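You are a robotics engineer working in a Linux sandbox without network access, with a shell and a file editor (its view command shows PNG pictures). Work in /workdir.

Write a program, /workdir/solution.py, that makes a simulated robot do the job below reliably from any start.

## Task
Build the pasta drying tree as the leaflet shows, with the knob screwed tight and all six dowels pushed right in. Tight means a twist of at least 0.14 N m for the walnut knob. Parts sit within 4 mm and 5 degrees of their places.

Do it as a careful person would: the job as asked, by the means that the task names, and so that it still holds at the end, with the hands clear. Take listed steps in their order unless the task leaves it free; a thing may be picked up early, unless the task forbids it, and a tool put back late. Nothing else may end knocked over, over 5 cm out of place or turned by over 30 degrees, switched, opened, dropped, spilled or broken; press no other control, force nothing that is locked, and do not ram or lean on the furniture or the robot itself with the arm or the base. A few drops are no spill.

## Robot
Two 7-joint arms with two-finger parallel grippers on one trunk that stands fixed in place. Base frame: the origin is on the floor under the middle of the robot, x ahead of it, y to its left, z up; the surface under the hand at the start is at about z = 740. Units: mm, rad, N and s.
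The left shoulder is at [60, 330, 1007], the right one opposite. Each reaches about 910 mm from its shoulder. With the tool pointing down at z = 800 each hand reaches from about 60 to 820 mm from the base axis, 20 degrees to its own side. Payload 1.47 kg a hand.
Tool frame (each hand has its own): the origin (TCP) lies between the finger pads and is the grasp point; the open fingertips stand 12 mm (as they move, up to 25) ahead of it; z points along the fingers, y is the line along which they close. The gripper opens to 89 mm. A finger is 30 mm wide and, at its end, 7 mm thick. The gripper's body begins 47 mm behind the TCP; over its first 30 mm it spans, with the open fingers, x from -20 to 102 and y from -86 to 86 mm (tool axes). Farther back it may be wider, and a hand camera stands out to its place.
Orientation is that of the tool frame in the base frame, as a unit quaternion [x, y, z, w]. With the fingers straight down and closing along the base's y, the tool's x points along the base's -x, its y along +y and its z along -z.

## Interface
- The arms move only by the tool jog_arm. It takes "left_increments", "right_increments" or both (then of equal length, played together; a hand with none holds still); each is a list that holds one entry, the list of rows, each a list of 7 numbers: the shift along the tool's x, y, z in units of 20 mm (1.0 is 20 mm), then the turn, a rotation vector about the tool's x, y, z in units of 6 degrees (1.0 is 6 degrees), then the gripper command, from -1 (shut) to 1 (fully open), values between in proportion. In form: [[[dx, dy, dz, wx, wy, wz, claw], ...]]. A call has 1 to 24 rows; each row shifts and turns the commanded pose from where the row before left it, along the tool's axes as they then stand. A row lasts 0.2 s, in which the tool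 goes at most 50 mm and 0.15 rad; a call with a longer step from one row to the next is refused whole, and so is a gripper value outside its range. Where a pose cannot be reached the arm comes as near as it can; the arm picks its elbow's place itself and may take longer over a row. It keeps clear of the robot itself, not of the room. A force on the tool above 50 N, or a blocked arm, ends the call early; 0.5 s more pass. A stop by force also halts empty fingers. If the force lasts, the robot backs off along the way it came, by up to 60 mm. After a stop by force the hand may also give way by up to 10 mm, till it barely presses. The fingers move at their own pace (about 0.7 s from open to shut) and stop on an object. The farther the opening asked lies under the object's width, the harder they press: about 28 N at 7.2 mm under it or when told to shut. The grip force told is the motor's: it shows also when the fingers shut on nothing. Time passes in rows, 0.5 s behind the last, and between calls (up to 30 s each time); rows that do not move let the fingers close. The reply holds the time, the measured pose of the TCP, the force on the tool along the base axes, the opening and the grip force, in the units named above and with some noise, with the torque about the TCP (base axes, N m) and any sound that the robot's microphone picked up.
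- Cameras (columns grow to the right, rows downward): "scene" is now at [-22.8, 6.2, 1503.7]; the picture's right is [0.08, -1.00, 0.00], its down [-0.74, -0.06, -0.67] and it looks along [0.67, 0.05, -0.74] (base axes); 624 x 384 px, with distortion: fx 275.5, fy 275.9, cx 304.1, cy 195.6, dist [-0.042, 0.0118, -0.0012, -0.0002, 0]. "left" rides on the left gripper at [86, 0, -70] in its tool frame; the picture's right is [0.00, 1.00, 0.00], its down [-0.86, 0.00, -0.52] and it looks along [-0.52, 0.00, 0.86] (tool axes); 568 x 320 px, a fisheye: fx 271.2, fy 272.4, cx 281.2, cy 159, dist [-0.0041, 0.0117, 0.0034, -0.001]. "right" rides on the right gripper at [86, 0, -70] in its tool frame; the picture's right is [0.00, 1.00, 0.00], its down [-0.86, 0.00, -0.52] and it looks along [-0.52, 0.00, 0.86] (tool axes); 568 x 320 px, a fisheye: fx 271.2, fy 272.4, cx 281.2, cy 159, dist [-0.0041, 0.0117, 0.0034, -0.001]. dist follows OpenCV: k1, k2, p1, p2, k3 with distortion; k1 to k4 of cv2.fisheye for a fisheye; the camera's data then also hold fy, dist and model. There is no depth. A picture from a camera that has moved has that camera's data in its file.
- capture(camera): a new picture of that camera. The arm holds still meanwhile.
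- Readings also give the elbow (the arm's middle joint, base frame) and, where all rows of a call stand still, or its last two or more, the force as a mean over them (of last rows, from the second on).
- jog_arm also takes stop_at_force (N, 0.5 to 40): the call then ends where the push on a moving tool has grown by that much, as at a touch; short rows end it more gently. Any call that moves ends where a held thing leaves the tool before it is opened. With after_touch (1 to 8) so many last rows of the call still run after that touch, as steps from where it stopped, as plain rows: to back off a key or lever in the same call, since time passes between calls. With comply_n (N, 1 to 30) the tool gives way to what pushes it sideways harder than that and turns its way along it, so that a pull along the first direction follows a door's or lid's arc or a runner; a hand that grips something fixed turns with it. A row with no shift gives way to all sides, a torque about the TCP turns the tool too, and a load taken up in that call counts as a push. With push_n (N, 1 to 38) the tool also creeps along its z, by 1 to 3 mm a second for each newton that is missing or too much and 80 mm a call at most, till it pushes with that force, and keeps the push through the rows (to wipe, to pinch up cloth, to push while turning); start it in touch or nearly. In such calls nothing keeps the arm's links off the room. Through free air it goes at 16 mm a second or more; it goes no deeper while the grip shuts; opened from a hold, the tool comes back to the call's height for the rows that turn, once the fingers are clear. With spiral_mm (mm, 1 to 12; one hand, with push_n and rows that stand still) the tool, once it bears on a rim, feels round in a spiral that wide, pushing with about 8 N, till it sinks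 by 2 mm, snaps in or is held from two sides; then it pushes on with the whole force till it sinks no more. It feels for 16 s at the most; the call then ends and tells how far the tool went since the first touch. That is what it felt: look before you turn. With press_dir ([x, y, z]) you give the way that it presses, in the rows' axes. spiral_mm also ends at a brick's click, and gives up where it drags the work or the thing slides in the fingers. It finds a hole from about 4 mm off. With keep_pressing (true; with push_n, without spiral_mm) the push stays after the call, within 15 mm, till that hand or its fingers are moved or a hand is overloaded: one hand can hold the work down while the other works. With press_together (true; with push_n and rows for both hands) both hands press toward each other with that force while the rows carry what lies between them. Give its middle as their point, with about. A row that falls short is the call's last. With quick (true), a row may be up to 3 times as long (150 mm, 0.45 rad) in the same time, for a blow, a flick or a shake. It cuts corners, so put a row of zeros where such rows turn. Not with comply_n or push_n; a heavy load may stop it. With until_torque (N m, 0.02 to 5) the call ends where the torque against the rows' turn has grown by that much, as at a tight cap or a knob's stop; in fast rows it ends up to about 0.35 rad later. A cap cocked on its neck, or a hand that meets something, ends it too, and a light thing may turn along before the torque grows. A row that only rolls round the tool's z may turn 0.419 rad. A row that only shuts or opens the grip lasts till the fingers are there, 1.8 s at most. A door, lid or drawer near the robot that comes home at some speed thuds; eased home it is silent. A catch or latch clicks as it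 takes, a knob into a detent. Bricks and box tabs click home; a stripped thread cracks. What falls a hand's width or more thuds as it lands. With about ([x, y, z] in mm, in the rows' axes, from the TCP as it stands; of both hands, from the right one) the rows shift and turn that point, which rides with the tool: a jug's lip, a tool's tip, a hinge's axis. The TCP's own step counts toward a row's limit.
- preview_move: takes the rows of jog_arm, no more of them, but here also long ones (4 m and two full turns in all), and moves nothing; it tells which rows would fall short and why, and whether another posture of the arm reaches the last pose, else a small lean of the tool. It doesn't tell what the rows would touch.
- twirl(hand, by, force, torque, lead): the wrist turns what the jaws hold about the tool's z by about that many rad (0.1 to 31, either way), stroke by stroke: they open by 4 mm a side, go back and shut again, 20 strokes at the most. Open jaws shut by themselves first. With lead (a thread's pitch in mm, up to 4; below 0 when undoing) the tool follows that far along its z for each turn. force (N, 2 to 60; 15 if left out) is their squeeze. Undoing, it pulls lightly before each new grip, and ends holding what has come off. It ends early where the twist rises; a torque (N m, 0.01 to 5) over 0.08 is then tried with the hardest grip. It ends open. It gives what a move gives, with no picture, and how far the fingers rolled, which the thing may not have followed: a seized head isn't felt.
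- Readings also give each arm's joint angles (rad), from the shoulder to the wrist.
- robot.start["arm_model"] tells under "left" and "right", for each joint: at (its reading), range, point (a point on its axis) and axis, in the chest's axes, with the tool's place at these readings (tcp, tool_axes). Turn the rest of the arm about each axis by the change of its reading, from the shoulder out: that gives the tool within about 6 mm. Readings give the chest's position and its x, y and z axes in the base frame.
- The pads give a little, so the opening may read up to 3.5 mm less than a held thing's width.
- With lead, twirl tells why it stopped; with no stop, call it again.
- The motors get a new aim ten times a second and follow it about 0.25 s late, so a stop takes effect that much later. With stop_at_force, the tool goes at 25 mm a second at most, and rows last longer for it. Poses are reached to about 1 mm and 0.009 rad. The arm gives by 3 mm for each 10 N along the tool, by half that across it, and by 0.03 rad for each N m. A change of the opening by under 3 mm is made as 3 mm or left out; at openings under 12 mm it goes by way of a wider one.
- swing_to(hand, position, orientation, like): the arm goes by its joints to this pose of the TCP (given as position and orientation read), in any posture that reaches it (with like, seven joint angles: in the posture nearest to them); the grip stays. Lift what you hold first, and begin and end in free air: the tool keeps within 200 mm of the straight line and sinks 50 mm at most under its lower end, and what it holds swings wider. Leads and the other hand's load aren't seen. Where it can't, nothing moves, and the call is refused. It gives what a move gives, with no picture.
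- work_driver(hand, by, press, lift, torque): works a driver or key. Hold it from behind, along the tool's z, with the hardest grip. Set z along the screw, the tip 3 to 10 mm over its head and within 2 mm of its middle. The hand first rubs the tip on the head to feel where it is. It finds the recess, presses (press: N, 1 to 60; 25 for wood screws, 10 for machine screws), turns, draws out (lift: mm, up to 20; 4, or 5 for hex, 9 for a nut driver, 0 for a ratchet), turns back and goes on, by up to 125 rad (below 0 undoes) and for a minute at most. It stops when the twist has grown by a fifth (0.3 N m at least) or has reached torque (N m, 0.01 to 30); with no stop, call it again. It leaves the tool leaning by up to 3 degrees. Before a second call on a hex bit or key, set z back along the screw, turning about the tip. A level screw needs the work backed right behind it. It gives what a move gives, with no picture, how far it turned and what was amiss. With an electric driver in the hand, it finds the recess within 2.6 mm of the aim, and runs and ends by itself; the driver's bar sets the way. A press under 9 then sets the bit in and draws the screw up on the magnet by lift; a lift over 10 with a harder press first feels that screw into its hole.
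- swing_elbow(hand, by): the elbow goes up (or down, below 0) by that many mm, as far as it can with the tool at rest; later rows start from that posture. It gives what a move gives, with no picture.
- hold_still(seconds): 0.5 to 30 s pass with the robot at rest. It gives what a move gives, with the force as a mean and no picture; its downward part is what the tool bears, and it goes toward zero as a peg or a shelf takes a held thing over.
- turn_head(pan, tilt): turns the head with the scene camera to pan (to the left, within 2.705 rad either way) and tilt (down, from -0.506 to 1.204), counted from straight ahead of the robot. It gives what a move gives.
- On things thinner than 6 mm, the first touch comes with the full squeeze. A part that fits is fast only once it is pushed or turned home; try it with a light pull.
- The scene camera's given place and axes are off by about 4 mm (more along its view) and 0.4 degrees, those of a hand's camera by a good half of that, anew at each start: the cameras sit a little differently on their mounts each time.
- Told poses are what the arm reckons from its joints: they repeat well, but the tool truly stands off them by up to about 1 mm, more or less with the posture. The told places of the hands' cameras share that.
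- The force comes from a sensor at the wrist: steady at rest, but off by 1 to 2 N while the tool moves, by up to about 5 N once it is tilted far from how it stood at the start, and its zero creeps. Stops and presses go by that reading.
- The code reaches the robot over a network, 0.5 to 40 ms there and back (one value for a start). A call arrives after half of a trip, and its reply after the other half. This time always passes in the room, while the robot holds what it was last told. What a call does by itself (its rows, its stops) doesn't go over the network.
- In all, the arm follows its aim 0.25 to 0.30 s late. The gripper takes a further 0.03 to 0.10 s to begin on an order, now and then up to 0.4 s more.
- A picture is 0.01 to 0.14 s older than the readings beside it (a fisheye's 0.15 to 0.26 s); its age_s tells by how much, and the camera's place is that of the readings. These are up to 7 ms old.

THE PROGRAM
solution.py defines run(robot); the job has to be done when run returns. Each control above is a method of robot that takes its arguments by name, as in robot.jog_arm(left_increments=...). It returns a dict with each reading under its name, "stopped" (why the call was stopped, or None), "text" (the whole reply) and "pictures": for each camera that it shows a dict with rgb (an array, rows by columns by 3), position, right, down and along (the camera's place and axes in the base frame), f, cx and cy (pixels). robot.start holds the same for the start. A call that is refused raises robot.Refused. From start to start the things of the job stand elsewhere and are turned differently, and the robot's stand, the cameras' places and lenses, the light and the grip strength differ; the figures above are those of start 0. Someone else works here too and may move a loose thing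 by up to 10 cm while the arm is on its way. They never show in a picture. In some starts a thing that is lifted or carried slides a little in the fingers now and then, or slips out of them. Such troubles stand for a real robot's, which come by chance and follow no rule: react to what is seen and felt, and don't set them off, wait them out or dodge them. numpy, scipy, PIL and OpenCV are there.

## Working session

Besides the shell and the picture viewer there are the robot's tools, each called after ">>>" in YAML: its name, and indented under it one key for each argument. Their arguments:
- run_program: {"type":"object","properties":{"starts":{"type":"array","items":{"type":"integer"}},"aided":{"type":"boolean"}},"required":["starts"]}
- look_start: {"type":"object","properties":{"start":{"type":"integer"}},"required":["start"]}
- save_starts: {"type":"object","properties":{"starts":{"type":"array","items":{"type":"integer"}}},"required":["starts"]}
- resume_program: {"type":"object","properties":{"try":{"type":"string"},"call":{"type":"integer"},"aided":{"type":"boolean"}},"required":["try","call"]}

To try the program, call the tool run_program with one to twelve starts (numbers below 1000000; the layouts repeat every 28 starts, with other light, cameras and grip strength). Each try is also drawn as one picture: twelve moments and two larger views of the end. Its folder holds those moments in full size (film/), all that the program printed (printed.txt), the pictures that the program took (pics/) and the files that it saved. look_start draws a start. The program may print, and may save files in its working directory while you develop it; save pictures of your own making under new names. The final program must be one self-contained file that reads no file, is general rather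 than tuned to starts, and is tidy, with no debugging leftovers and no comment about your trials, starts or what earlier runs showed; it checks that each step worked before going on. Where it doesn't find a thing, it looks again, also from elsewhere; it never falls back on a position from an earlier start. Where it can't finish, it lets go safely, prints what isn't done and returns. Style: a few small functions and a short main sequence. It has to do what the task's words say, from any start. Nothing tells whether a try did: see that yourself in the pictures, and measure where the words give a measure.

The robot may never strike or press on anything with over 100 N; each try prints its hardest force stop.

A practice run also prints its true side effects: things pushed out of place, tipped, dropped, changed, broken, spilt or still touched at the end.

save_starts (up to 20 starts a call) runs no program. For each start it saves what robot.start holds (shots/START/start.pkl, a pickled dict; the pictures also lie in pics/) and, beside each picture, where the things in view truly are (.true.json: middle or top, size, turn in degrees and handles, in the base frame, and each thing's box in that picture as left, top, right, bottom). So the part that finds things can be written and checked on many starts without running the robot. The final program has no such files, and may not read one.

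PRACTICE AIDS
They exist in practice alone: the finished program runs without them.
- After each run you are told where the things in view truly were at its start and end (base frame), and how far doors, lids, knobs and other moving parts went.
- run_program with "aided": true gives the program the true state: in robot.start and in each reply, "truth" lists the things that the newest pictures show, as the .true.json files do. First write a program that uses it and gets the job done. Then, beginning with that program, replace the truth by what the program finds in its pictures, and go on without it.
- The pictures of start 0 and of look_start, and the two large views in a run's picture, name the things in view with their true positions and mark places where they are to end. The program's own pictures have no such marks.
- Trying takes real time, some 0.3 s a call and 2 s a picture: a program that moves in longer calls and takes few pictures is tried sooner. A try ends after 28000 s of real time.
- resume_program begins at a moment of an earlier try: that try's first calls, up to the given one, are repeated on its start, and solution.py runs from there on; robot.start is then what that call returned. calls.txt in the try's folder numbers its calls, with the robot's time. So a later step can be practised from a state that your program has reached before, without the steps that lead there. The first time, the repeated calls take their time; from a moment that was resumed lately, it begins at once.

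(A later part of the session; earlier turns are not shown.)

```bash
cd /workdir && ls && wc -l src/*.py && cat mk.sh && cat dev/lg dev/lt && ls runs | tail -20
```

```text
__pycache__
dev
mk.sh
pics
runs
shots
solution.py
src
start0
  133 src/10_base.py
  257 src/20_vision.py
  261 src/30_motion.py
  163 src/40_bench.py
  185 src/50_handling.py
  334 src/60_steps.py
 1333 total
#!/bin/sh
# ./mk.sh | ./mk.sh final | ./mk.sh RUN STEP
cd /workdir; cat src/*.py $X > solution.py
if [ "$1" != final ]; then
python - "$@" >> solution.py <<'PY'
import sys,pickle
if len(sys.argv)>2:
    i,n,state=pickle.load(open(f'runs/{sys.argv[1]}/states.pkl','rb'))[int(sys.argv[2])]
    st=pickle.load(open(f"shots/{int(sys.argv[1].split('start')[1])%28}/start.pkl",'rb'))
    st={k:st[k] for k in('arm_model','chest position')}
    print('\n_RESUME='+repr((i,n,state,pickle.dumps(st)))); print('resume at call',n,file=sys.stderr)
else: print('\n_RESUME=None')
PY
cat dev/debug.py >> solution.py; fi
python -m py_compile solution.py; wc -l solution.py
#!/bin/sh
# dev/lg RUN [from] [to]
awk -v a=${2:-0} -v b=${3:-99999} '($1+0>=a && $1+0<=b) || $1 !~ /^[0-9]+$/' /workdir/runs/$1/log.txt | grep -v "swing_to.* w [0-9.]* *$" | grep -v "hold_still . \(grip\|travel\)" | grep -v "${SKIP:-   truth}" | cut -c1-${W:-250}
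#!/bin/sh
# dev/lt RUN from to : log with short truth lines (only things above z 770 or moved kinds)
SKIP=${SKIP:-zzzz} W=600 /workdir/dev/lg "$@" | sed -e 's/dowel \[[0-9]*, [-0-9]*, 757\] [^;]*; //g' -e 's/; rest .*//' -e 's/; board .*//' | grep -v "File\|\^\^\|jog_arm . go_both" | cut -c1-${C:-210}
031_start196
031_start197
031_start198
031_start203
031_start209
031_start212
031_start214
031_start222
032_start224
032_start226
032_start229
032_start231
032_start234
032_start236
032_start238
032_start241
032_start244
032_start245
032_start247
032_start251
```

```bash
cd /workdir && cat src/10_base.py src/20_vision.py
```

```text
"""Builds the pasta drying tree: post into foot, hub, knob, then six dowels.

Poses are 4 x 4 matrices in the base frame; lengths are in mm, angles in degrees unless they are
joint angles. A part's own z is its axis, and its own x is the normal of one of its flats.
"""
import copy
from contextlib import suppress
from itertools import product

import cv2
import numpy as np
from scipy.spatial.transform import Rotation

X, Y, Z = np.eye(3)
TABLE = 740.0
FOOT_RADIUS, SOCKET_TOP, SOCKET_DEPTH = 85.0, 64.0, 40.0
POST_SHOULDER, POST_TENON, POST_LENGTH, POST_CORNERS = 270.0, 304.0, 316.0, 30.0
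HUB_FLAT, HUB_HEIGHT, KNOB_HEIGHT = 40.0, 36.0, 36.0
HOLE_HEIGHT, HOLE_SLOPE, HOLE_DEPTH = 20.0, 8.0, 26.0
DOWEL_LENGTH, DOWEL_RADIUS, REST_HEIGHT = 200.0, 5.0, 17.0
LENGTHS = {"foot": SOCKET_TOP, "disc": SOCKET_TOP, "post": POST_LENGTH, "hub": HUB_HEIGHT, "knob": KNOB_HEIGHT,
           "dowel": DOWEL_LENGTH, "rest": REST_HEIGHT}
OPEN, ARM_GIVE, KNOB_TORQUE = 89.0, 0.42, 0.22


class Trouble(Exception):
    """A step did not work out."""


# ---------------------------------------------------------------- geometry

def unit(v):
    return np.asarray(v, float) / np.linalg.norm(v)


def pose(at=(0, 0, 0), turn=(0, 0, 0)):
    """A pose from a place and a rotation vector in degrees."""
    T = np.eye(4)
    T[:3, :3], T[:3, 3] = Rotation.from_rotvec(turn, degrees=True).as_matrix(), at
    return T


def frame(at, z, x):
    """The pose at a place with this z axis and its x axis as near to x as may be."""
    z = unit(z)
    y = unit(np.cross(z, x))
    T = pose(at)
    T[:3, :3] = np.column_stack([np.cross(y, z), y, z])
    return T


def inv(T):
    return np.linalg.inv(T)


def carry(T, points):
    return np.asarray(points, float) @ T[:3, :3].T + T[:3, 3]


def moved(T, by):
    """The pose shifted along the base axes."""
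    return pose(by) @ T


def turn_of(T):
    return Rotation.from_matrix(T[:3, :3]).as_rotvec(degrees=True)


def heading(v):
    return np.degrees(np.arctan2(v[1], v[0]))


def level(angle):
    return np.array([np.cos(np.radians(angle)), np.sin(np.radians(angle)), 0])


def wrap(angle, period=360):
    return (angle + period / 2) % period - period / 2


def apart(a, b):
    """Distance over the table between two places."""
    return np.hypot(a[0] - b[0], a[1] - b[1])


def leaning(at, towards, tilt):
    """Tool pose with the fingers tilted from straight down to a heading, the camera on top."""
    return pose(at, towards * Z) @ pose(turn=180 * X) @ pose(turn=tilt * Y)


# ---------------------------------------------------------------- shapes of the parts

def ring(sides, radius, z=0.0):
    """Corners of a regular polygon whose flats lie at this radius."""
    a = (np.arange(sides) + 0.5) * 2 * np.pi / sides
    return np.column_stack([np.cos(a), np.sin(a), 0 * a]) * radius / np.cos(np.pi / sides) + z * Z


def solid(sides, *profile):
    return np.vstack([ring(sides, radius, z) for radius, z in profile])


def hole_mouth(face):
    """Pose of a dowel hole in the hub's frame; its z points out along the dowel."""
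    return pose(turn=60 * face * Z) @ pose((HUB_FLAT, 0, HOLE_HEIGHT), (90 - HOLE_SLOPE) * Y)


# Each part: convex solids, the colour channel that sets it off, and rims of dark holes.
DISC = solid(240, (83, 0), (84.7, 3), (84.7, 20), (84, 22.6), (82.5, 24.8), (79.5, 26))
SHAPES = {
    "foot": ([DISC], "blue", [ring(6, 13.1, SOCKET_TOP)]),
    "disc": ([DISC], "blue", []),
    "post": ([solid(6, (11, 0), (13, 2), (13, POST_SHOULDER)),
              solid(6, (9, POST_SHOULDER), (9, POST_TENON - 2), (7, POST_TENON))], "warm", []),
    "hub": ([solid(6, (39, 0), (HUB_FLAT, 1), (HUB_FLAT, 35), (39, HUB_HEIGHT))], "warm",
            [ring(6, 9.1, HUB_HEIGHT)]
            + [carry(hole_mouth(k) @ pose(turn=HOLE_SLOPE * Y), ring(16, 5.0)) for k in range(6)]),
    "knob": ([solid(32, (12.7, 0), (12.7, 4), (10, 8.6)),
              solid(32, (10, 8.6), (16.6, 16.5), (16.6, 27.6), (15.1, 30.6), (3, 36.2))], "warm", []),
    "dowel": ([solid(24, (3.5, 0), (5, 1.5), (5, DOWEL_LENGTH - 1.5), (3.5, DOWEL_LENGTH))],
              "blue", []),
}


def kind_of(name):
    return name.split()[0]


def fingertip(width):
    """How far the fingertips stand ahead of the TCP at an opening."""
    return np.interp(width, (0, 15, 30, 45, 60, 75, OPEN), (23.3, 23.5, 23, 21.5, 19, 15.3, 10.3))


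# ---------------------------------------------------------------- seeing

HAND_CAMERA = frame((86, 0, -70), (-0.517, 0, 0.856), Y)
CHANNELS = {"light": (0.33, 0.34, 0.33), "blue": (0, 0.2, 0.8), "warm": (2.2, -2, -0.2)}


class View:
    """A picture together with the pose of the camera that took it."""

    def __init__(self, picture, camera=None):
        self.lens = picture
        self.rgb = cv2.GaussianBlur(picture["rgb"].astype(np.float32), (0, 0), 0.6)
        self.camera = camera if camera is not None else frame(
            picture["position"], picture["along"], picture["right"])
        self.clear = np.zeros(self.rgb.shape[:2], np.uint8)
        self.clear[3:-3, 3:-3] = 1

    def project(self, points):
        x, y, z = np.moveaxis(carry(inv(self.camera), points), -1, 0)
        k = self.lens["dist"]
        if self.lens["model"] == "fisheye":
            r = np.hypot(x, y) + 1e-9
            a = np.minimum(np.arctan2(r, z), 1.6)
            scale = a * np.polyval([k[3], k[2], k[1], k[0], 1], a * a) / r
            u, v = x * scale, y * scale
        else:
            x, y = x / np.maximum(z, 1), y / np.maximum(z, 1)
            r2 = np.minimum(x * x + y * y, 3)
            scale = np.polyval([k[4], k[1], k[0], 1], r2)
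            u = x * scale + 2 * k[2] * x * y + k[3] * (r2 + 2 * x * x)
            v = y * scale + 2 * k[3] * x * y + k[2] * (r2 + 2 * y * y)
        return np.stack([u * self.lens["f"] + self.lens["cx"],
                         v * self.lens["fy"] + self.lens["cy"]], -1)

    def hide(self, corners):
        """Marks the pixels behind a convex body as hidden."""
        halfway = (corners[:, None] + corners).reshape(-1, 3) / 2
        hull = cv2.convexHull(self.project(halfway).round().astype(np.int32))
        cv2.fillConvexPoly(self.clear, hull, 0)
        cv2.polylines(self.clear, [hull], True, 0, 5)

    def edges(self, points, along, bright, channel, reach):
        """Looks across model edges for a step in colour, up to reach pixels off.

        Gives where each was found, its normal, and which are in view and which were found."""
        at = self.project(points)
        t = self.project(points + 0.1 * along) - at
        t /= np.linalg.norm(t, axis=1, keepdims=True) + 1e-12
        n = t[:, ::-1] * (1, -1)
        n *= np.sign(((self.project(points + 0.1 * bright) - at) * n).sum(1, keepdims=True))
        s = np.arange(-reach - 1, reach + 1.01, 0.25)
        line = at[:, None] + s[:, None] * n[:, None]
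        colours = sum(sample(self.rgb, line + k * t[:, None]) for k in (-1, 0, 1)) / 3
        steps, s = colours[:, 6:] - colours[:, :-6], s[3:-3]
        if channel == "any":
            rise = np.linalg.norm(steps, axis=2)
        else:
            rise = steps @ np.array(CHANNELS[channel])
        i = np.clip((rise * (1 - 0.5 * (s / reach) ** 2)).argmax(1), 2, len(s) - 3)
        a, b, c = (rise[np.arange(len(i)), i + k] for k in (-2, 0, 2))
        off = s[i] + 0.25 * np.clip((a - c) / np.minimum(a - 2 * b + c, -1e-6), -2, 2)
        found = at + off[:, None] * n
        in_view = sample(self.clear, at[None], cv2.INTER_NEAREST)[0] > 0
        in_view &= sample(self.clear, found[None], cv2.INTER_NEAREST)[0] > 0
        return found, n, in_view, in_view & (b > 6) & (np.abs(off) < reach - 0.3)


def sample(image, pixels, how=cv2.INTER_CUBIC):
    pixels = np.clip(pixels, -100, 2000).astype(np.float32)
    return cv2.remap(image, pixels[..., 0], pixels[..., 1], how)


def along_edges(corners, inside, spacing):
    """Points spread round a closed outline, with its direction and the way to its inside."""
    sides = np.roll(corners, -1, 0) - corners
    lengths = np.linalg.norm(sides, axis=1)
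    ends = np.cumsum(lengths)
    s = np.arange(spacing / 2, ends[-1], spacing)
    i = np.searchsorted(ends, s)
    points = corners[i] + sides[i] * (1 - (ends[i] - s) / lengths[i])[:, None]
    return points, sides[i] / lengths[i, None], (inside - points) / 10


def outline(name, eye, channel=None):
    """The edges of a part as seen from an eye given in the part's frame."""
    solids, usual, rims = SHAPES[name]
    centre = np.vstack(solids).mean(0)
    spacing = np.clip(np.linalg.norm(centre - eye) / 90, 1.5, 4)
    axis = np.clip(eye[2], solids[0][:, 2].min(), solids[-1][:, 2].max()) * Z
    sight = inv(frame(eye, axis - eye, (0.31, 0.42, 0.85)))

    def flat(points):
        p = carry(sight, points)
        return (1000 * p[:, :2] / np.maximum(p[:, 2:], 1e-3)).astype(np.float32)

    hulls = [cv2.convexHull(flat(s), returnPoints=False)[:, 0] for s in solids]
    for corners, hull in zip(solids, hulls):
        edge = along_edges(corners[hull], corners.mean(0), spacing)
        free = np.ones(len(edge[0]), bool)
        for other, cover in zip(solids, hulls):
            if other is not corners:
                cover = flat(other[cover])
                free &= [cv2.pointPolygonTest(cover, (float(u), float(v)), True) < -2
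                         for u, v in flat(edge[0])]
        if free.any():
            yield [part[free] for part in edge], channel or usual
    for rim in rims:
        facing = unit(np.cross(rim[1] - rim[0], rim[2] - rim[1])) @ unit(eye - rim[0])
        if facing > 0.3:
            points, along, inward = along_edges(rim, rim.mean(0), spacing * 0.6)
            yield (points, along, -inward), "light"


def fit(edges_from, T, views, about, leeway, reaches):
    """Moves a model from the pose T until its edges lie on those in the views.

    leeway is how far it may shift and turn along the axes of the pose about; reaches are the search
    widths in pixels, round by round. Gives the pose and the share of its visible edges that were
    met, counted along its worst axis."""
    x, leeway, rest = np.zeros(6), np.array(leeway, float), inv(about) @ T
    model = lambda x: about @ pose(x[:3], x[3:]) @ rest
    for reach in reaches:
        now, seen, good = model(x), [], []
        for view in views:
            for (points, along, bright), channel in edges_from(carry(inv(now), view.camera[:3, 3])):
                found, normal, visible, sharp = view.edges(
                    carry(now, points), along @ now[:3, :3].T, bright @ now[:3, :3].T, channel, reach)
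                seen.append((view, points[visible], found[visible], normal[visible]))
                good.extend(sharp[visible])
        if sum(good) < 12:
            return T, 0.0

        def misses(now):
            return np.concatenate([((view.project(carry(now, points)) - found) * normal).sum(1)
                                   for view, points, found, normal in seen])

        miss = misses(now)
        slope = np.column_stack([(misses(model(x + d)) - miss) / 0.01 for d in 0.01 * np.eye(6)])
        step = np.zeros(6)
        for spread in max(reach, 3) * np.array([1, 0.5, 0.3, 0.2, 0.2, 0.2]):
            weight = np.array(good) / (1 + ((miss + slope @ step) / spread) ** 2) ** 2 / (1 + spread ** 2)
            step = -np.linalg.solve(slope.T * weight @ slope + np.diag(leeway ** -2),
                                    slope.T * weight @ miss + x / leeway ** 2)
        x = x + step
    miss = misses(model(x))
    nudges = [pose(0.1 * X), pose(0.1 * Y), pose(0.1 * Z), pose(turn=0.2 * Z)]
    pulls = np.column_stack([misses(model(x) @ nudge) - miss for nudge in nudges]) ** 2 + 1e-7
    return model(x), (np.array(good) / (1 + miss ** 4) @ pulls / pulls.sum(0)).min()


def fit_part(name, T, views, about, leeway, channel=None):
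    return fit(lambda eye: outline(kind_of(name), eye, channel), T, views, about, leeway, (12, 8, 5, 3, 3, 2, 2, 2))


def finger_edges(width):
    """The outline of the open finger pads as the hand's own camera sees it."""
    tip, y = fingertip(width), width / 2
    lines = [((15.5, y + 2.7, tip), (15.5, y + 5.2, tip), Z, 6),
             ((15.5, y + 7, tip - 1.5), (15.5, y + 7, tip - 13), Y, 8),
             ((12, y - 1.04, tip - 0.5), (-12, y - 0.76, tip - 0.5), -Y, 12),
             ((-15, y, tip - 4), (-15, y, tip - 30), -Y, 12)]
    rows = [np.array([p, unit(np.subtract(b, a)), out]) * (1, side, 1)
            for side in (1, -1) for a, b, out, n in lines for p in np.linspace(a, b, n)]
    return [(np.swapaxes(rows, 0, 1), "light")]


def band(a, low, high):
    return (a >= low) & (a <= high)


def bar(u, v, length, low, high):
    return (np.abs(u) < length / 2) & band(np.abs(v), low, high)


# For each thing: the height of its map, its size, its possible headings and its patches of colour.
PATTERNS = {
    "foot": (26, 110, [0], lambda u, v: {"white": band(np.hypot(u, v), 58, 78), "not white": np.hypot(u, v) < 24,
                                         "not pale": band(np.hypot(u, v), 92, 104)}),
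    "hub": (22, 76, [0], lambda u, v: {"beech": band(np.hypot(u, v), 16, 36),
                                       "paint": band(np.hypot(u, v), 58, 72)}),
    "knob": (20, 40, [0], lambda u, v: {"walnut": np.hypot(u, v) < 13, "paint": band(np.hypot(u, v), 27, 38)}),
    "post": (15, 170, range(0, 180, 3), lambda u, v: {
        "beech": bar(u, v, 300, 0, 9), "paint": bar(u, v, 340, 22, 34)}),
    "dowel": (10, 120, range(0, 180, 2), lambda u, v: {
        "pale": bar(u, v, 200, 0, 3), "not pale": bar(u, v, 240, 0, 14) & ~bar(u, v, 210, 0, 9)}),
    "rest": (17, 170, range(0, 180, 2), lambda u, v: {
        "pale": bar(u, v, 200, 0, 110) & (np.abs(v % 40 - 20) < 3),
        "not pale": bar(u, v, 240, 0, 125) & ((np.abs(v % 40 - 20) > 12) | (np.abs(u) > 105))}),
    "leaflet": (0, 230, range(-30, 31, 2), lambda u, v: {
        "pale": bar(v, u - 20, 410, 0, 20), "paint": bar(v, u + 15, 410, 0, 15)}),
}


class Plan:
    """A view redrawn as a map of one level over the table, sorted into kinds of surface."""

    CELL = 2.5
    GRID = np.stack(np.meshgrid(np.arange(250, 1100, CELL), np.arange(-760, 760, CELL), [TABLE],
                                indexing="ij"), -1)[:, :, 0]

    def __init__(self, view, height):
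        pixels = view.project(self.GRID + height * Z)
        rgb = np.log(np.maximum(sample(view.rgb, pixels, cv2.INTER_LINEAR), 4))
        self.seen = (sample(view.clear, pixels, cv2.INTER_NEAREST) > 0) & (rgb.max(2) > np.log(12))
        tint = rgb[..., ::2] - rgb[..., 1:2]
        middle = tint[self.seen & band(self.GRID[..., 0], 450, 850) & (np.abs(self.GRID[..., 1]) < 600)]
        if len(middle) < 500:
            raise Trouble("the table is not in view")
        green = np.median(middle[middle[:, 0] <= np.percentile(middle[:, 0], 30)], 0)
        red, blue = np.moveaxis(tint - green, 2, 0)
        bare = (self.seen & (np.abs(red) < 0.1) & (np.abs(blue) < 0.12)).astype(np.float32)
        nearby = lambda a: cv2.blur(a, (71, 71))
        usual = np.median(rgb[bare > 0, 1])
        light = rgb[..., 1] - (nearby(bare * rgb[..., 1]) + 0.01 * usual) / (nearby(bare) + 0.01)
        pale = (light + blue > 0.15) & (red > 0.06)
        glare = rgb[..., 0] > np.log(235)
        beech = (red - blue > 0.55 - 0.2 * glare) & (red > 0.25) & (light > -0.45)
        self.kinds = {
            "paint": (bare > 0) | ((red < 0.28) & (blue < -0.03) & (np.abs(light - 0.1) < 0.25)),
            "beech": beech, "walnut": (red > 0.3) & (light < -0.25),
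            "pale": pale, "not pale": ~pale, "white": pale & ~beech, "not white": beech | ~pale}

    def table_top(self):
        """The pose of the table's top, and its half length and width."""
        paint = cv2.morphologyEx((self.kinds["paint"] & self.seen).astype(np.uint8), cv2.MORPH_OPEN, np.ones((5, 5)))
        _, labels, sizes, _ = cv2.connectedComponentsWithStats(paint)
        cells = self.GRID[labels == 1 + sizes[1:, -1].argmax(), :2].astype(np.float32)
        centre, size, angle = cv2.minAreaRect(cells)
        return pose((*centre, TABLE), angle * Z), np.divide(size, 2)

    def share(self, kind, patch):
        """For each cell, the share of a patch round it that shows this kind of surface."""
        shown = np.where(self.seen, self.kinds[kind], 0.4).astype(np.float32)
        return cv2.filter2D(shown, -1, (patch / patch.sum()).astype(np.float32), borderType=cv2.BORDER_CONSTANT)


def sightings(kind, view, count=1, near=None):
    """The best matches of a thing's pattern in a view, as score, place and heading."""
    height, size, headings, patches = PATTERNS[kind]
    plan = Plan(view, height)
    half = size // plan.CELL
    x, y = np.mgrid[-half:half + 1, -half:half + 1] * plan.CELL
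    best, turned = np.zeros((2, *plan.seen.shape))
    for angle in headings:
        c, s, _ = level(angle)
        score = np.prod([plan.share(*patch) for patch in patches(c * x + s * y, c * y - s * x).items()], 0)
        turned[score > best] = angle
        best = np.maximum(best, score)
    if near is not None:
        best *= np.maximum(0, 1 - (np.linalg.norm((plan.GRID - near)[..., :2], axis=2) / 200) ** 2)
    found = []
    for _ in range(count):
        cell = np.unravel_index(best.argmax(), best.shape)
        found.append((best[cell], plan.GRID[cell], turned[cell]))
        u, v, _ = np.moveaxis(carry(inv(pose(plan.GRID[cell], turned[cell] * Z)), plan.GRID), -1, 0)
        best[bar(u, v, 2 * size, 0, size if len(headings) == 1 else 15)] = 0
    return found
```

```bash
cd /workdir && cat src/30_motion.py src/40_bench.py
```

```text
# ---------------------------------------------------------------- moving

STILL = [np.zeros(6)]


def beads(a, b, radius):
    """Balls (x, y, z, radius) strung from a to b."""
    count = int(np.linalg.norm(np.subtract(b, a)) / max(radius, 12)) + 2
    return np.column_stack([np.linspace(a, b, count), np.full(count, radius)])


def placed(T, balls):
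    """Balls carried by a pose, or by each of a stack of poses."""
    centres = balls[:, :3] @ np.swapaxes(T[..., :3, :3], -1, -2) + T[..., None, :3, 3]
    return np.concatenate([centres, np.broadcast_to(balls[:, 3:], centres[..., :1].shape)], -1)


BULK = {
    "foot": np.vstack([(0, 0, 42, 36), *[(*p, 20) for p in ring(16, 66, 8)], *[(*p, 22) for p in ring(8, 38, 4)]]),
    "post": beads(10 * Z, 305 * Z, 16),
    "hub": np.array([(*p, 23) for p in ring(6, 23, 18)]),
    "knob": np.array([(0, 0, 19, 19)]),
    "dowel": beads(0 * Z, DOWEL_LENGTH * Z, 6),
    "rest": np.vstack([beads((-100, v, REST_HEIGHT), (100, v, REST_HEIGHT), 6) for v in range(-100, 101, 40)]),
}


def hand_bulk(width):
    """The gripper and its camera as balls in the tool frame."""
    y, tip = width / 2, fingertip(width)
    finger = np.array([(9, y + 4, tip - 6, 6), (-9, y + 4, tip - 6, 6), (9, y + 4, tip - 18, 7),
                       (-9, y + 4, tip - 18, 7), (0, y + 8, tip - 36, 16), (0, y + 17, tip - 56, 21),
                       (0, 42, -80, 28)])
    return np.vstack([finger, finger * (1, -1, 1, 1), beads((0, 0, -90), (0, 0, -200), 44),
                      (86, 0, -76, 27), (62, 0, -112, 24), (-55, 0, -110, 24)])


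class Arm:
    """The kinematics of one arm. Postures come in stacks, one row of joint angles each."""

    REST = np.array([0, 0, 0, 1.8, 0, 0.6, 0])
    STIFF = np.array([0.3, 0.3, 1, 0.3, 0.3, 0.1, 0.1])

    def __init__(self, start, side):
        model = start["arm_model"][side]
        chest = np.array(start["chest position"])
        self.zero, (self.low, self.high) = np.array(model["at"]), np.transpose(model["range"])
        self.home = frame(chest + model["tcp"], model["tool_axes"][2], model["tool_axes"][0])
        self.lines, self.twists = np.zeros((7, 4, 2)), np.zeros((7, 4, 4))
        for i, (point, axis) in enumerate(zip(chest + model["point"], map(unit, model["axis"]))):
            self.lines[i] = np.column_stack([(*point, 1), (*axis, 0)])
            self.twists[i, :3] = np.column_stack([np.cross(np.eye(3), axis), np.cross(point, axis)])
        self.shoulder = self.lines[0, :3, 0]

    def chain(self, q):
        """Tool poses, with a point on each joint's axis and that axis."""
        T, lines = np.eye(4), []
        for angle, twist, line in zip((q - self.zero).T[..., None, None], self.twists, self.lines):
            T = T @ (np.eye(4) + np.sin(angle) * twist + (1 - np.cos(angle)) * (twist @ twist))
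            lines.append(T @ line)
        lines = np.stack(lines, 1)
        return T @ self.home, lines[..., :3, 0], lines[..., :3, 1]

    def solve(self, goals, q, relax=25):
        """Postures for tool poses, from first guesses; also tells which reach them."""
        for k in range(relax + 8):
            T, points, axes = self.chain(q)
            turn = Rotation.from_matrix(goals[..., :3, :3] @ np.swapaxes(T[:, :3, :3], 1, 2))
            miss = np.hstack([(goals[..., :3, 3] - T[:, :3, 3]) / 300, turn.as_rotvec()])[..., None]
            Jt = np.concatenate([np.cross(axes, T[:, None, :3, 3] - points) / 300, axes], 2)
            J = np.swapaxes(Jt, 1, 2)
            ease = ((self.REST - q) * self.STIFF * (0.3 if k < relax else 0))[..., None]
            damping = np.eye(6) * (1e-2 if k < relax else 3e-4)
            step = (Jt @ np.linalg.solve(J @ Jt + damping, miss - J @ ease) + ease)[..., 0]
            step /= np.maximum(1, np.abs(step).max(1, keepdims=True) / 0.4)
            q = np.clip(q + step, self.low + 0.15, self.high - 0.15)
        return q, np.linalg.norm(miss, axis=(1, 2)) < 0.002

    def guesses(self, goal):
        q = np.tile(self.REST, (6, 1))
        q[:, 0] = np.radians(heading(goal[:3, 3] - self.shoulder)) * self.lines[0, 2, 1]
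        q[:, 4], q[:, 5] = (-1.2, 0, 1.2) * 2, np.repeat((0.8, -0.6), 3)
        q[:, 6] = -q[:, 4]
        return q

    def strain(self, q):
        """Grows as a posture nears a joint's stop, a stretched elbow or a straight wrist."""
        to_stop = np.minimum(q - self.low, self.high - q)
        return (4 * np.maximum(0, 0.6 - to_stop).sum(1) + 3 * np.maximum(0, 1.1 - q[:, 3])
                + 2 * np.maximum(0, 0.3 - np.abs(q[:, 5])) + 0.1 * np.abs(q[:, 2::2]).sum(1))

    def column(self, radius):
        """The arm's fixed base as balls."""
        return np.array([(*self.shoulder - drop * Z, radius) for drop in (0, 80, 160, 240)])

    def bulk(self, q, carried):
        """The arm, from the middle of its upper part on, and what it carries as balls."""
        T, points, _ = self.chain(q)
        links = [points[:, a] + t * (points[:, b] - points[:, a]) for a, b, t in
                 [(1, 3, 0.6), (1, 3, 1), (3, 5, 0.25), (3, 5, 0.5), (3, 5, 0.75), (3, 5, 1), (5, 6, 1)]]
        radii = np.broadcast_to(np.array([75, 75, 65, 60, 60, 58, 52])[:, None], (len(q), 7, 1))
        return np.concatenate([np.concatenate([np.stack(links, 1), radii], 2), placed(T, carried)], 1)


class Hand(Arm):
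    """One arm of the robot with its gripper and camera."""

    def __init__(self, bench, side):
        super().__init__(bench.robot.start, side)
        self.bench, self.side, self.claw = bench, side, 1.0
        self.mount, self.trust = HAND_CAMERA, 0.0
        self.load, self.grasp = None, None

    def read(self, name):
        return np.array(self.bench.reply[f"{self.side}_{name}"])

    @property
    def tool(self):
        T = pose(self.read("position"))
        T[:3, :3] = Rotation.from_quat(self.read("orientation")).as_matrix()
        return T

    @property
    def other(self):
        return self.bench.left if self is self.bench.right else self.bench.right

    @property
    def width(self):
        return float(self.read("gripper_width"))

    def carried(self, width=None):
        balls = hand_bulk(self.width if width is None else width)
        return np.vstack([balls, placed(self.grasp, BULK[kind_of(self.load)])]) if self.load else balls

    def increments(self, rows):
        """Rows of shifts (mm) and turns (degrees) in the tool's axes as jog_arm takes them."""
        rows = [[*map(float, np.divide(row, (20, 20, 20, 6, 6, 6))), self.claw] for row in rows]
        return {f"{self.side}_increments": [rows]}

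    def jog(self, rows, **options):
        return not any(self.bench.call("jog_arm", **self.increments(rows[i:i + 24]), **options)["stopped"]
                       for i in range(0, len(rows), 24))

    def rows_to(self, goal, count):
        """Rows that take the tool straight to a pose."""
        way = inv(self.tool) @ goal
        shift, turn = way[:3, 3] / count, turn_of(way) / count
        return [[*carry(pose(turn=-turn * i), shift), *turn] for i in range(count)]

    def go(self, goal, step=20.0, exact=False, **options):
        """Moves the tool straight to a pose; False if it was stopped on the way."""
        for tolerance in (0.2, 1.0)[:1 + exact]:
            way = inv(self.tool) @ goal
            size = max(np.linalg.norm(way[:3, 3]), 3 * np.linalg.norm(turn_of(way)))
            if size > tolerance and not self.jog(self.rows_to(goal, int(size / step) + 1) + STILL * 2, **options):
                return False
        return True

    def grip(self, width):
        self.claw = float(np.clip(2 * width / OPEN - 1, -1, 1))
        self.jog(STILL * 4)
        return self.width

    def open(self):
        if self.width < OPEN - 2:
            self.grip(OPEN)

    def choose(self, plans, width=None, spare=(), costs=0):
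        """Of several plans, each a row of tool poses, takes the easiest that is free all along.

        The things in spare may be touched after the first pose. Gives the plan's number and its
        first posture, or None."""
        plans = np.array(plans)
        if not len(plans):
            return None
        q = np.vstack([np.vstack([self.guesses(plan[0]), self.read("joint angles")]) for plan in plans])
        cost = np.repeat(costs + np.zeros(len(plans)), 7)
        for i, goals in enumerate(np.repeat(plans, 7, 0).swapaxes(0, 1)):
            q, reached = self.solve(goals, q, relax=0 if i else 35)
            first = q if i == 0 else first
            gap = self.bench.gap(self, self.bulk(q, self.carried(width)), spare if i else ())
            cost += (self.strain(q) + np.maximum(0, 1 - gap / 25)) / plans.shape[1]
            cost[~reached | (gap < (0 if i else 6))] = np.inf
        cost += 0.08 * np.abs(first - self.read("joint angles")).sum(1)
        return (cost.argmin() // 7, first[cost.argmin()]) if np.isfinite(cost.min()) else None

    def route(self, goal, detour):
        """Postures to pass through on a free way to a goal posture."""
        start, carried = self.read("joint angles"), self.carried()
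        gap = lambda q: self.bench.gap(self, self.bulk(q, carried))
        ends = gap(np.array([start, goal]))

        def free(a, b):
            q = np.linspace(a, b, int(np.abs(b - a).max() / 0.03) + 2)
            need = np.min([end - 2 + 60 * np.abs(q - at).max(1) for end, at in zip(ends, (start, goal))], 0)
            return bool((gap(q) > np.minimum(need, 25)).all())

        if not detour and free(start, goal):
            return [goal]
        dice = self.bench.dice
        stops = start + dice.random((500, 1)) * (goal - start)
        stops += dice.normal(size=stops.shape) * dice.uniform(0.1 + 0.2 * detour, 0.7, (500, 1))
        stops = np.clip(stops, self.low + 0.25, self.high - 0.25)
        stops = sorted(stops[gap(stops) > 35], key=lambda q: np.abs(q - start).sum() + np.abs(q - goal).sum())
        outward, inward = [], []
        for q in stops:
            leaves, arrives = free(start, q), free(q, goal)
            if leaves and arrives:
                return [q, goal]
            pairs = [(q, b) for b in inward[:8]] if leaves else [(a, q) for a in outward[:8]] if arrives else []
            for a, b in pairs:
                if free(a, b):
                    return [a, b, goal]
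            outward += [q] * leaves
            inward += [q] * arrives
        raise Trouble(f"the {self.side} hand has no free way")

    def swing(self, goal):
        """Moves the joints straight to a posture; False if the arm strays from that way."""
        start, step = self.read("joint angles"), 0.3 if self.load else 0.45
        for q in np.linspace(start, goal, int(np.abs(goal - start).max() / step) + 2)[1:]:
            T = self.chain(q[None])[0][0]
            reply = self.bench.call("swing_to", hand=self.side, position=T[:3, 3].tolist(), like=q.tolist(),
                                    orientation=Rotation.from_matrix(T[:3, :3]).as_quat().tolist())
            if reply["stopped"]:
                raise Trouble(f"the {self.side} arm was stopped: {reply['stopped']}")
            if np.abs(self.read("joint angles") - q).max() > 0.3:
                return False
        return True

    def travel(self, plans, costs=0, **options):
        """Takes the arm to the start of the best plan and gives that plan's number.

        After a setback, or where the robot refuses a way, it tries other plans and detours."""
        costs = costs + min(self.bench.setbacks, 3) / 2 * self.bench.dice.random(len(plans))
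        for attempt in range(6):
            choice = self.choose(plans, costs=costs, **options)
            if choice is None:
                break
            with suppress(self.bench.robot.Refused):
                if all(self.swing(stop) for stop in self.route(choice[1], detour=attempt > 0)):
                    self.bench.call("hold_still", seconds=0.6)
                    return choice[0]
            costs += [0.8 * (np.linalg.norm(plan[0] - plans[choice[0]][0]) < 60) for plan in plans]
        raise Trouble(f"the {self.side} hand cannot get there")

    def park(self):
        side = np.sign(self.shoulder[1])
        self.travel([[leaning((330, side * 620, 1080), side * 45, 30)]])

    def look(self):
        """Takes a picture. Open fingers in it show how the camera sits on its mount."""
        picture = self.bench.robot.capture(camera=self.side)["pictures"][self.side]
        if self.width > OPEN - 1 and self.trust < 0.97:
            T, share = fit(lambda eye: finger_edges(self.width), np.eye(4), [View(picture, HAND_CAMERA)],
                           np.eye(4), (2, 2, 3, 0.2, 0.2, 0.2), (14, 8, 4, 2, 2))
            if share > self.trust:
                self.mount, self.trust = inv(T) @ HAND_CAMERA, share
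        return self.bench.masked(View(picture, self.tool @ self.mount))


# ---------------------------------------------------------------- the things on the table

class Bench:
    """The robot's hands, and where the things on its table are believed to be."""

    def __init__(self, robot):
        self.robot, self.reply = robot, robot.start
        self.hands = self.left, self.right = Hand(self, "left"), Hand(self, "right")
        self.parts, self.built, self.setbacks, self.dice = {}, ["foot"], 0, np.random.default_rng(0)
        self.table, self.size, self.leaflet = None, None, pose((760, 0, TABLE))

    def call(self, control, **arguments):
        """Runs a control of the robot, and notices when a part has left the fingers."""
        self.reply = getattr(self.robot, control)(**arguments)
        for hand in self.hands:
            if hand.load and hand.width < OPENINGS[hand.load][1]:
                name, hand.load = hand.load, None
                raise Trouble(f"the {name} has slipped out of the fingers")
        return self.reply

    def go_both(self, left, right):
        """Moves both tools a short way at once."""
        self.call("jog_arm", **self.left.increments(self.left.rows_to(left, 1) + STILL),
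                  **self.right.increments(self.right.rows_to(right, 1) + STILL))

    def inside(self, places):
        """How far places lie within the table's edge."""
        return (self.size - np.abs(carry(inv(self.table), places)[..., :2])).min(-1)

    def gap(self, hand, balls, spare=()):
        """For each set of balls, the least distance to the room, the parts and the other arm.

        A held part also has to stay over the table."""
        other = hand.other
        things = np.vstack([other.bulk(other.read("joint angles")[None], other.carried())[0],
                            other.column(155), hand.column(120)]
                           + [placed(T, BULK[kind_of(name)]) for name, T in self.parts.items()
                              if name not in (*spare, hand.load, other.load)])
        centres, radii = balls[:, 1:, :3], balls[:, 1:, 3]
        squares = (centres ** 2).sum(-1)[..., None] - 2 * centres @ things[:, :3].T + (things[:, :3] ** 2).sum(1)
        u, v, w = np.moveaxis(carry(inv(self.leaflet), centres), -1, 0)
        gaps = [(np.sqrt(np.abs(squares)) - things[:, 3]).min(-1), w + 6,
                np.max([0.34 * w - 0.94 * u, np.abs(v) - 220, w - 275], 0),
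                np.maximum(800 - np.abs(centres[..., 1]), w - 200)]
        over = self.inside(centres[:, -len(BULK[hand.load]):].mean(1)) / 4 if hand.load else np.inf
        return np.minimum((np.min(gaps, 0) - radii).min(-1), over)

    def masked(self, view):
        """The view with the fingers of both hands marked as hidden."""
        for hand in self.hands:
            y, tip = hand.width / 2, fingertip(hand.width)
            pad = product((-16, 16), (y - 1, y + 8), (tip, tip - 40))
            link = [*product((-16, 16), (y + 3, y + 17), (tip - 26, tip - 42)),
                    *product((-20, 20), (12, 55), (-75, -60))]
            for corners, side in product((list(pad), link), (1, -1)):
                view.hide(carry(hand.tool, np.multiply(corners, (1, side, 1))))
        return view

    def cleared(self, view, name):
        """A copy of the view in which held parts, and those built on top of this one, are hidden."""
        view = copy.deepcopy(view)
        above = self.built[self.built.index(name) + 1:] if name in self.built else []
        held = [(hand.load, hand.tool @ hand.grasp) for hand in self.hands if hand.load]
        for other, T in held + [(other, self.parts[other]) for other in above]:
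            for corners in SHAPES[kind_of(other)][0]:
                view.hide(carry(T, corners))
        return view

    def survey(self):
        """Clears the view and finds the table, the tree and the loose parts with the head's camera."""
        for hand in self.hands:
            if hand.load and self.setbacks > 1:
                put_down(hand)
            hover(hand) if hand.load else hand.park()
        names = ["dowel"] if "knob" in self.built else ["rest", "post", "hub", "knob"]
        names = ["foot"] + [name for name in names if name not in (*self.built, self.left.load, self.right.load)]
        for pan, tilt, enough in ((0, 0.85, 0.55), (0.25, 0.75, 0.5), (-0.25, 0.95, 0.45), (0, 0.85, 0.35)):
            self.call("turn_head", pan=pan, tilt=tilt)
            view = View(self.robot.capture(camera="scene")["pictures"]["scene"])
            if self.table is None:
                self.table, self.size = Plan(view, 0).table_top()
                _, place, angle = sightings("leaflet", view)[0]
                self.leaflet = pose(place, angle * Z)
            for name in list(names):
                score, place, angle = sightings(name, self.cleared(view, "post"))[0]
                print("SEAT sighting", name, round(score, 2), place, angle)
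                if score < enough:
                    continue
                names.remove(name)
                if name != "foot" or "post" not in self.built:
                    self.parts[name] = resting(name, place, angle)[0]
                elif apart(place, self.parts[name][:3, 3]) > 18:
                    self.move(name, moved(self.parts[name], place - self.parts[name][:3, 3]))
            if not names:
                return
        if names != ["dowel"]:
            raise Trouble("not found: " + ", ".join(names))

    def guesses(self, name, view):
        """Poses near which a part may be, the likeliest first."""
        believed = self.parts[name]
        yield believed
        if name not in self.built[1:]:
            for _, place, angle in sightings(name, view, 2, near=middle(name, believed)):
                standing = name == "foot" and "post" in self.built
                yield from [moved(believed, place - believed[:3, 3])] if standing else resting(name, place, angle)
        for (radius, count), turn in product(((0, 1), (10, 5), (24, 10)), (0, 20, -20) if name == "hub" else [0]):
            for k in range(count):
                yield moved(believed @ pose(turn=turn * Z), radius * level(360 * k / count))

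    def find(self, name, view):
        """Measures a part that rests on the table or in the tree; False if the view does not show it."""
        shape = "disc" if name == "foot" and "post" in self.built else name
        view, before, fits = self.cleared(view, name), middle(name, self.parts[name]), []
        for guess, channel in ((guess, channel) for guess in self.guesses(name, view) for channel in (None, "any")):
            askew = 0.03 < abs(guess[2, 2]) < 0.99
            lean = 5 if askew else 0.05
            leeway = (15, 15, 2 if name == "dowel" else 1, lean, lean, 0.05 if shape == "disc" else 15)
            T, share = fit_part(shape, guess, [view], pose(middle(name, guess)), leeway, channel)
            if not askew:
                T[2, 3] = guess[2, 3]
            another = name == "dowel" and apart(middle(name, T), before) > 22
            fits.append((share - 0.35 * another - 0.1 * (askew or channel == "any"), share, T))
            if max(score for score, _, _ in fits) > max(0.9 - 0.005 * len(fits), 0.75):
                break
        _, share, T = max(fits, key=lambda result: result[0])
        if share > 0.55:
            self.move(name, T)
        return share > 0.55

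    def build(self, name, T):
        self.parts[name] = T
        if name not in self.built:
            self.built.append(name)

    def move(self, name, T):
        """Notes a part's new pose. The tree moves as a whole and stays flat on the table."""
        if name in self.built:
            before, after = (frame(at[:3, 3] * (1, 1, 0), Z, at[:3, 0]) for at in (self.parts[name], T))
            self.parts.update({other: after @ inv(before) @ self.parts[other] for other in self.built})
        else:
            self.parts[name] = T


def middle(name, T):
    return carry(T, LENGTHS[kind_of(name)] / 2 * Z)


def resting(kind, place, angle):
    """The poses in which a part may rest at a place where its pattern was seen."""
    def lying(height, angle, rise=0):
        return frame(place + height * Z, level(angle) + rise * Z, Z) @ pose(-LENGTHS[kind] / 2 * Z)

    if kind == "post":
        return [lying(13, angle + 180), lying(13, angle)]
    if kind == "dowel":
        return [lying(height, angle + 180, rise)
                for height, rise in ((REST_HEIGHT, 0), (DOWEL_RADIUS, 0), (15, 0.1), (15, -0.1), (27, 0))]
    if kind == "knob":
        return [pose(place), pose(place + KNOB_HEIGHT * Z, 180 * X), *(lying(16.6, 45 * k, 0.27) for k in range(8))]
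    return [pose(place, (angle + turn) * Z) for turn in (0, 20, 40)]
```

```bash
cd /workdir && cat src/50_handling.py
```

```text
# ---------------------------------------------------------------- handling parts

# For each part: the opening to come with, and the range of the opening once it is held.
OPENINGS = {"post": (50, 23, 31), "hub": (OPEN, 75, 82), "knob": (60, 28, 36), "dowel": (30, 5, 11.5)}


def fingers_low(G, width):
    """How far over the table the fingertips are at a tool pose."""
    return carry(G, list(product((-15, 15), (-width / 2, width / 2), [fingertip(0)])))[:, 2].min() - TABLE


def slant(grasp):
    """The tilt of the tool at which a part in this grasp stands upright."""
    return np.degrees(np.arctan2(grasp[0, 2], -grasp[2, 2]))


def grasps(bench, name):
    """The tool poses that can take a resting part, each with a cost."""
    T, found = bench.parts[name], []
    if name == "post":
        return [(T @ leaning((14.6, 0, z), 180, tilt), abs(z - 100) / 25 + abs(tilt - 75) / 10)
                for z in (70, 100, 135, 170) for tilt in (75, 90)]
    if name == "hub":
        best = 50 if apart(bench.parts["foot"][:3, 3], bench.right.shoulder) < 780 else 70
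        return [(T @ leaning(28 * Z, 30 + 60 * k, tilt), abs(tilt - best) / 12)
                for k in range(6) for tilt in (35, 50, 60)]
    if name == "knob":
        headings = range(-180, 180, 30) if abs(T[2, 2]) > 0.9 else heading(T[:3, 2]) + np.array([0, 180])
        for towards, tilt in product(headings, (0, 35, 58, -32)):
            G = leaning(carry(T, 22 * Z), towards, tilt) @ pose(-11 * Z)
            G = moved(G, max(0, 1.5 - fingers_low(G, 0)) * Z)
            found.append((G, abs(slant(inv(G) @ T) - 5) / 3))
        return found
    for way, roll in product((1, -1), (0, 10, -10, 20, -20, 30, -30)):
        axis = frame(middle(name, T), Z, way * T[:3, 2]) @ pose(-30 * X, roll * X)
        height = np.interp(carry(T, (100 - 30 * way) * Z)[2] - TABLE, (10.5, REST_HEIGHT, 27), (1, 7.5, 23))
        rise = height - fingers_low(axis @ leaning((0, 0, 0), 0, 55), 38)
        found.append((axis @ leaning(rise / np.cos(np.radians(roll)) * Z, 0, 55), abs(roll) / 12))
    return found


def backed(T, by=60):
    """A tool pose drawn back and up from T."""
    return moved(T, by * (0.7 * Z - T[:3, 2]))


def approaches(bench, name):
    """The ways to pick a part up, as arguments for a hand's choose or travel."""
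    options, costs = zip(*grasps(bench, name))
    return dict(plans=[[backed(G), G, moved(G, 70 * Z)] for G in options], costs=costs,
                spare=[name, "rest"], width=OPENINGS[name][0])


def change(name, before, after):
    """How far a part has moved, in mm, with a degree counted as one."""
    turn = turn_of(inv(before) @ after)[:2 if name == "knob" else 3]
    return max(np.linalg.norm(middle(name, after) - middle(name, before)), np.linalg.norm(turn))


def pick_up(hand, name):
    """Takes a part off the table, checking its place up to the moment the fingers close."""
    bench, (opening, least, most) = hand.bench, OPENINGS[name]
    for _ in range(6):
        believed, ways = bench.parts[name], approaches(bench, name)
        hand.open()
        planned = ways["plans"][hand.travel(**ways)][1]
        start = hand.tool
        if not bench.find(name, hand.look()):
            raise Trouble(f"the {name} is not where it was")
        if change(name, believed, bench.parts[name]) > 8:
            continue
        grasp = min((G for G, _ in grasps(bench, name)), key=lambda G: np.linalg.norm((G - planned) * (99, 99, 99, 1)))
        hand.grip(opening)
        hand.go(backed(grasp, 25))
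        hand.go(grasp, exact=True, stop_at_force=7)
        believed = bench.parts[name]
        if (np.linalg.norm((hand.tool - grasp)[:3, 3]) < 2.5 and bench.find(name, hand.look())
                and change(name, believed, bench.parts[name]) < 2.5):
            break
        hand.go(start)
    else:
        raise Trouble(f"the {name} does not stay in place")
    if not least < hand.grip(0) < most:
        raise Trouble(f"the fingers missed the {name}")
    hand.load, hand.grasp = name, inv(hand.tool) @ bench.parts[name]
    if name == "dowel" and hand.grasp[2, 2] > 0:
        hand.grasp = hand.grasp @ pose(DOWEL_LENGTH * Z, 180 * X)
    hand.go(moved(hand.tool, 70 * Z), step=12)
    if name == "knob":
        check_load(hand, [hand.look()])


def rolls_in_fingers(hand):
    """The grasps that agree with the opening: the post, taken across its corners, may have rolled."""
    if hand.load != "post":
        return [hand.grasp]
    rolled = np.degrees(np.arccos(min(hand.width / POST_CORNERS, 1)))
    believed = wrap(heading(inv(hand.grasp)[:3, 1]) - 30, 60)
    return [hand.grasp @ pose(turn=(believed - roll) * Z) for roll in (rolled, -rolled)]


def check_load(hand, views):
    """Measures how the held part sits in the fingers, where it may have slid or turned."""
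    name, tool, fits = hand.load, hand.tool, []
    leeway = (4, 0.5, 4, 0.5, 4, 4 if name == "post" else 0.5)
    for x, z, turn in product((0, 9, -9), (0, 9, -9), (0, 12, -12)):
        for grasp, channel in product(rolls_in_fingers(hand), (None, "any")):
            guess = tool @ pose((x, 0, z), turn * Y) @ grasp
            held_at = carry(guess, inv(grasp)[2, 3] * Z)
            about = frame(held_at, guess[:3, 2], np.cross(tool[:3, 1], guess[:3, 2]))
            T, share = fit_part(name, guess, views, about, leeway, channel)
            fits.append((share - min(0.02 * change(name, tool @ grasp, T), 0.2), T))
        score, T = max(fits, key=lambda result: result[0])
        if score > 0.7:
            break
    if score < 0.25:
        raise Trouble(f"the {name} is not seen in the fingers")
    hand.grasp = inv(tool) @ T


def let_go(hand, back=60):
    """Opens the fingers round a part that stands by itself, and draws back."""
    if hand.load:
        hand.bench.parts[hand.load] = hand.tool @ hand.grasp
    hand.load = None
    hand.grip(min(hand.width + 22, OPEN))
    hand.go(backed(hand.tool, back))


def hover(hand, side=None):
    """Takes the held part to just over a free spot of the table, ready to be laid down.

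    The spot lies near the given y, or else on the hand's own side."""
    bench, name = hand.bench, hand.load
    near = (560, (150 if hand is bench.left else -470) if side is None else side)
    tilts = wrap(slant(hand.grasp) + np.array([90, -90] if name in ("post", "dowel") else [0, 90, -90, 180]))
    tilt = tilts[np.argmin(np.maximum(np.abs(tilts - 14), 52))]
    height = TABLE - carry(leaning((0, 0, 0), 0, tilt) @ hand.grasp, np.vstack(SHAPES[name][0]))[:, 2].min()
    others = np.vstack([placed(T, BULK[kind_of(other)]) for other, T in bench.parts.items() if other != name])
    spots = []
    for x, y, towards in product(range(440, 800, 60), range(-530, 500, 60), range(0, 360, 45)):
        G = leaning((x, y, height), towards, tilt)
        balls = placed(G @ hand.grasp, BULK[name])
        room = np.linalg.norm(balls[:, None, :2] - others[:, :2], axis=2).min()
        if room > 50 and bench.inside(balls[:, :3]).min() > 110:
            spots.append((apart(near, (x, y)) / 200 - min(room, 150) / 150, [moved(G, 30 * Z), moved(G, 8 * Z)]))
    spots = sorted(spots, key=lambda spot: spot[0])[:80]
    hand.travel([plan for _, plan in spots], costs=[cost for cost, _ in spots])


def put_down(hand, side=None):
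    """Lays the held part on the table, upright if the grasp allows."""
    hover(hand, side)
    hand.go(moved(hand.tool, -18 * Z), stop_at_force=3)
    hand.go(moved(hand.tool, -22 * Z), step=1.5, stop_at_force=3)
    press(hand, -Z, 1.5, rows=12)
    let_go(hand)


def bring_within_reach(hand, name):
    """Has the other hand fetch a part that this one cannot get at."""
    if hand.load != name and hand.choose(**approaches(hand.bench, name)) is None:
        hand.park()
        pick_up(hand.other, name)
        put_down(hand.other, 60)
        hand.other.park()


def take(hand, name):
    """Gets a part into a hand as building needs it: the knob has to be held from straight above."""
    for _ in range(6):
        if hand.load != name:
            bring_within_reach(hand, name)
            pick_up(hand, name)
        if name != "knob" or abs(slant(hand.grasp)) < 15:
            return
        put_down(hand)
    raise Trouble(f"the {name} does not stay upright")


def press(hand, way, force, rows=10, **options):
    """Pushes the tool along a direction with a force."""
    hand.jog(STILL * rows, push_n=force, press_dir=(way @ hand.tool[:3, :3]).tolist(), **options)
```

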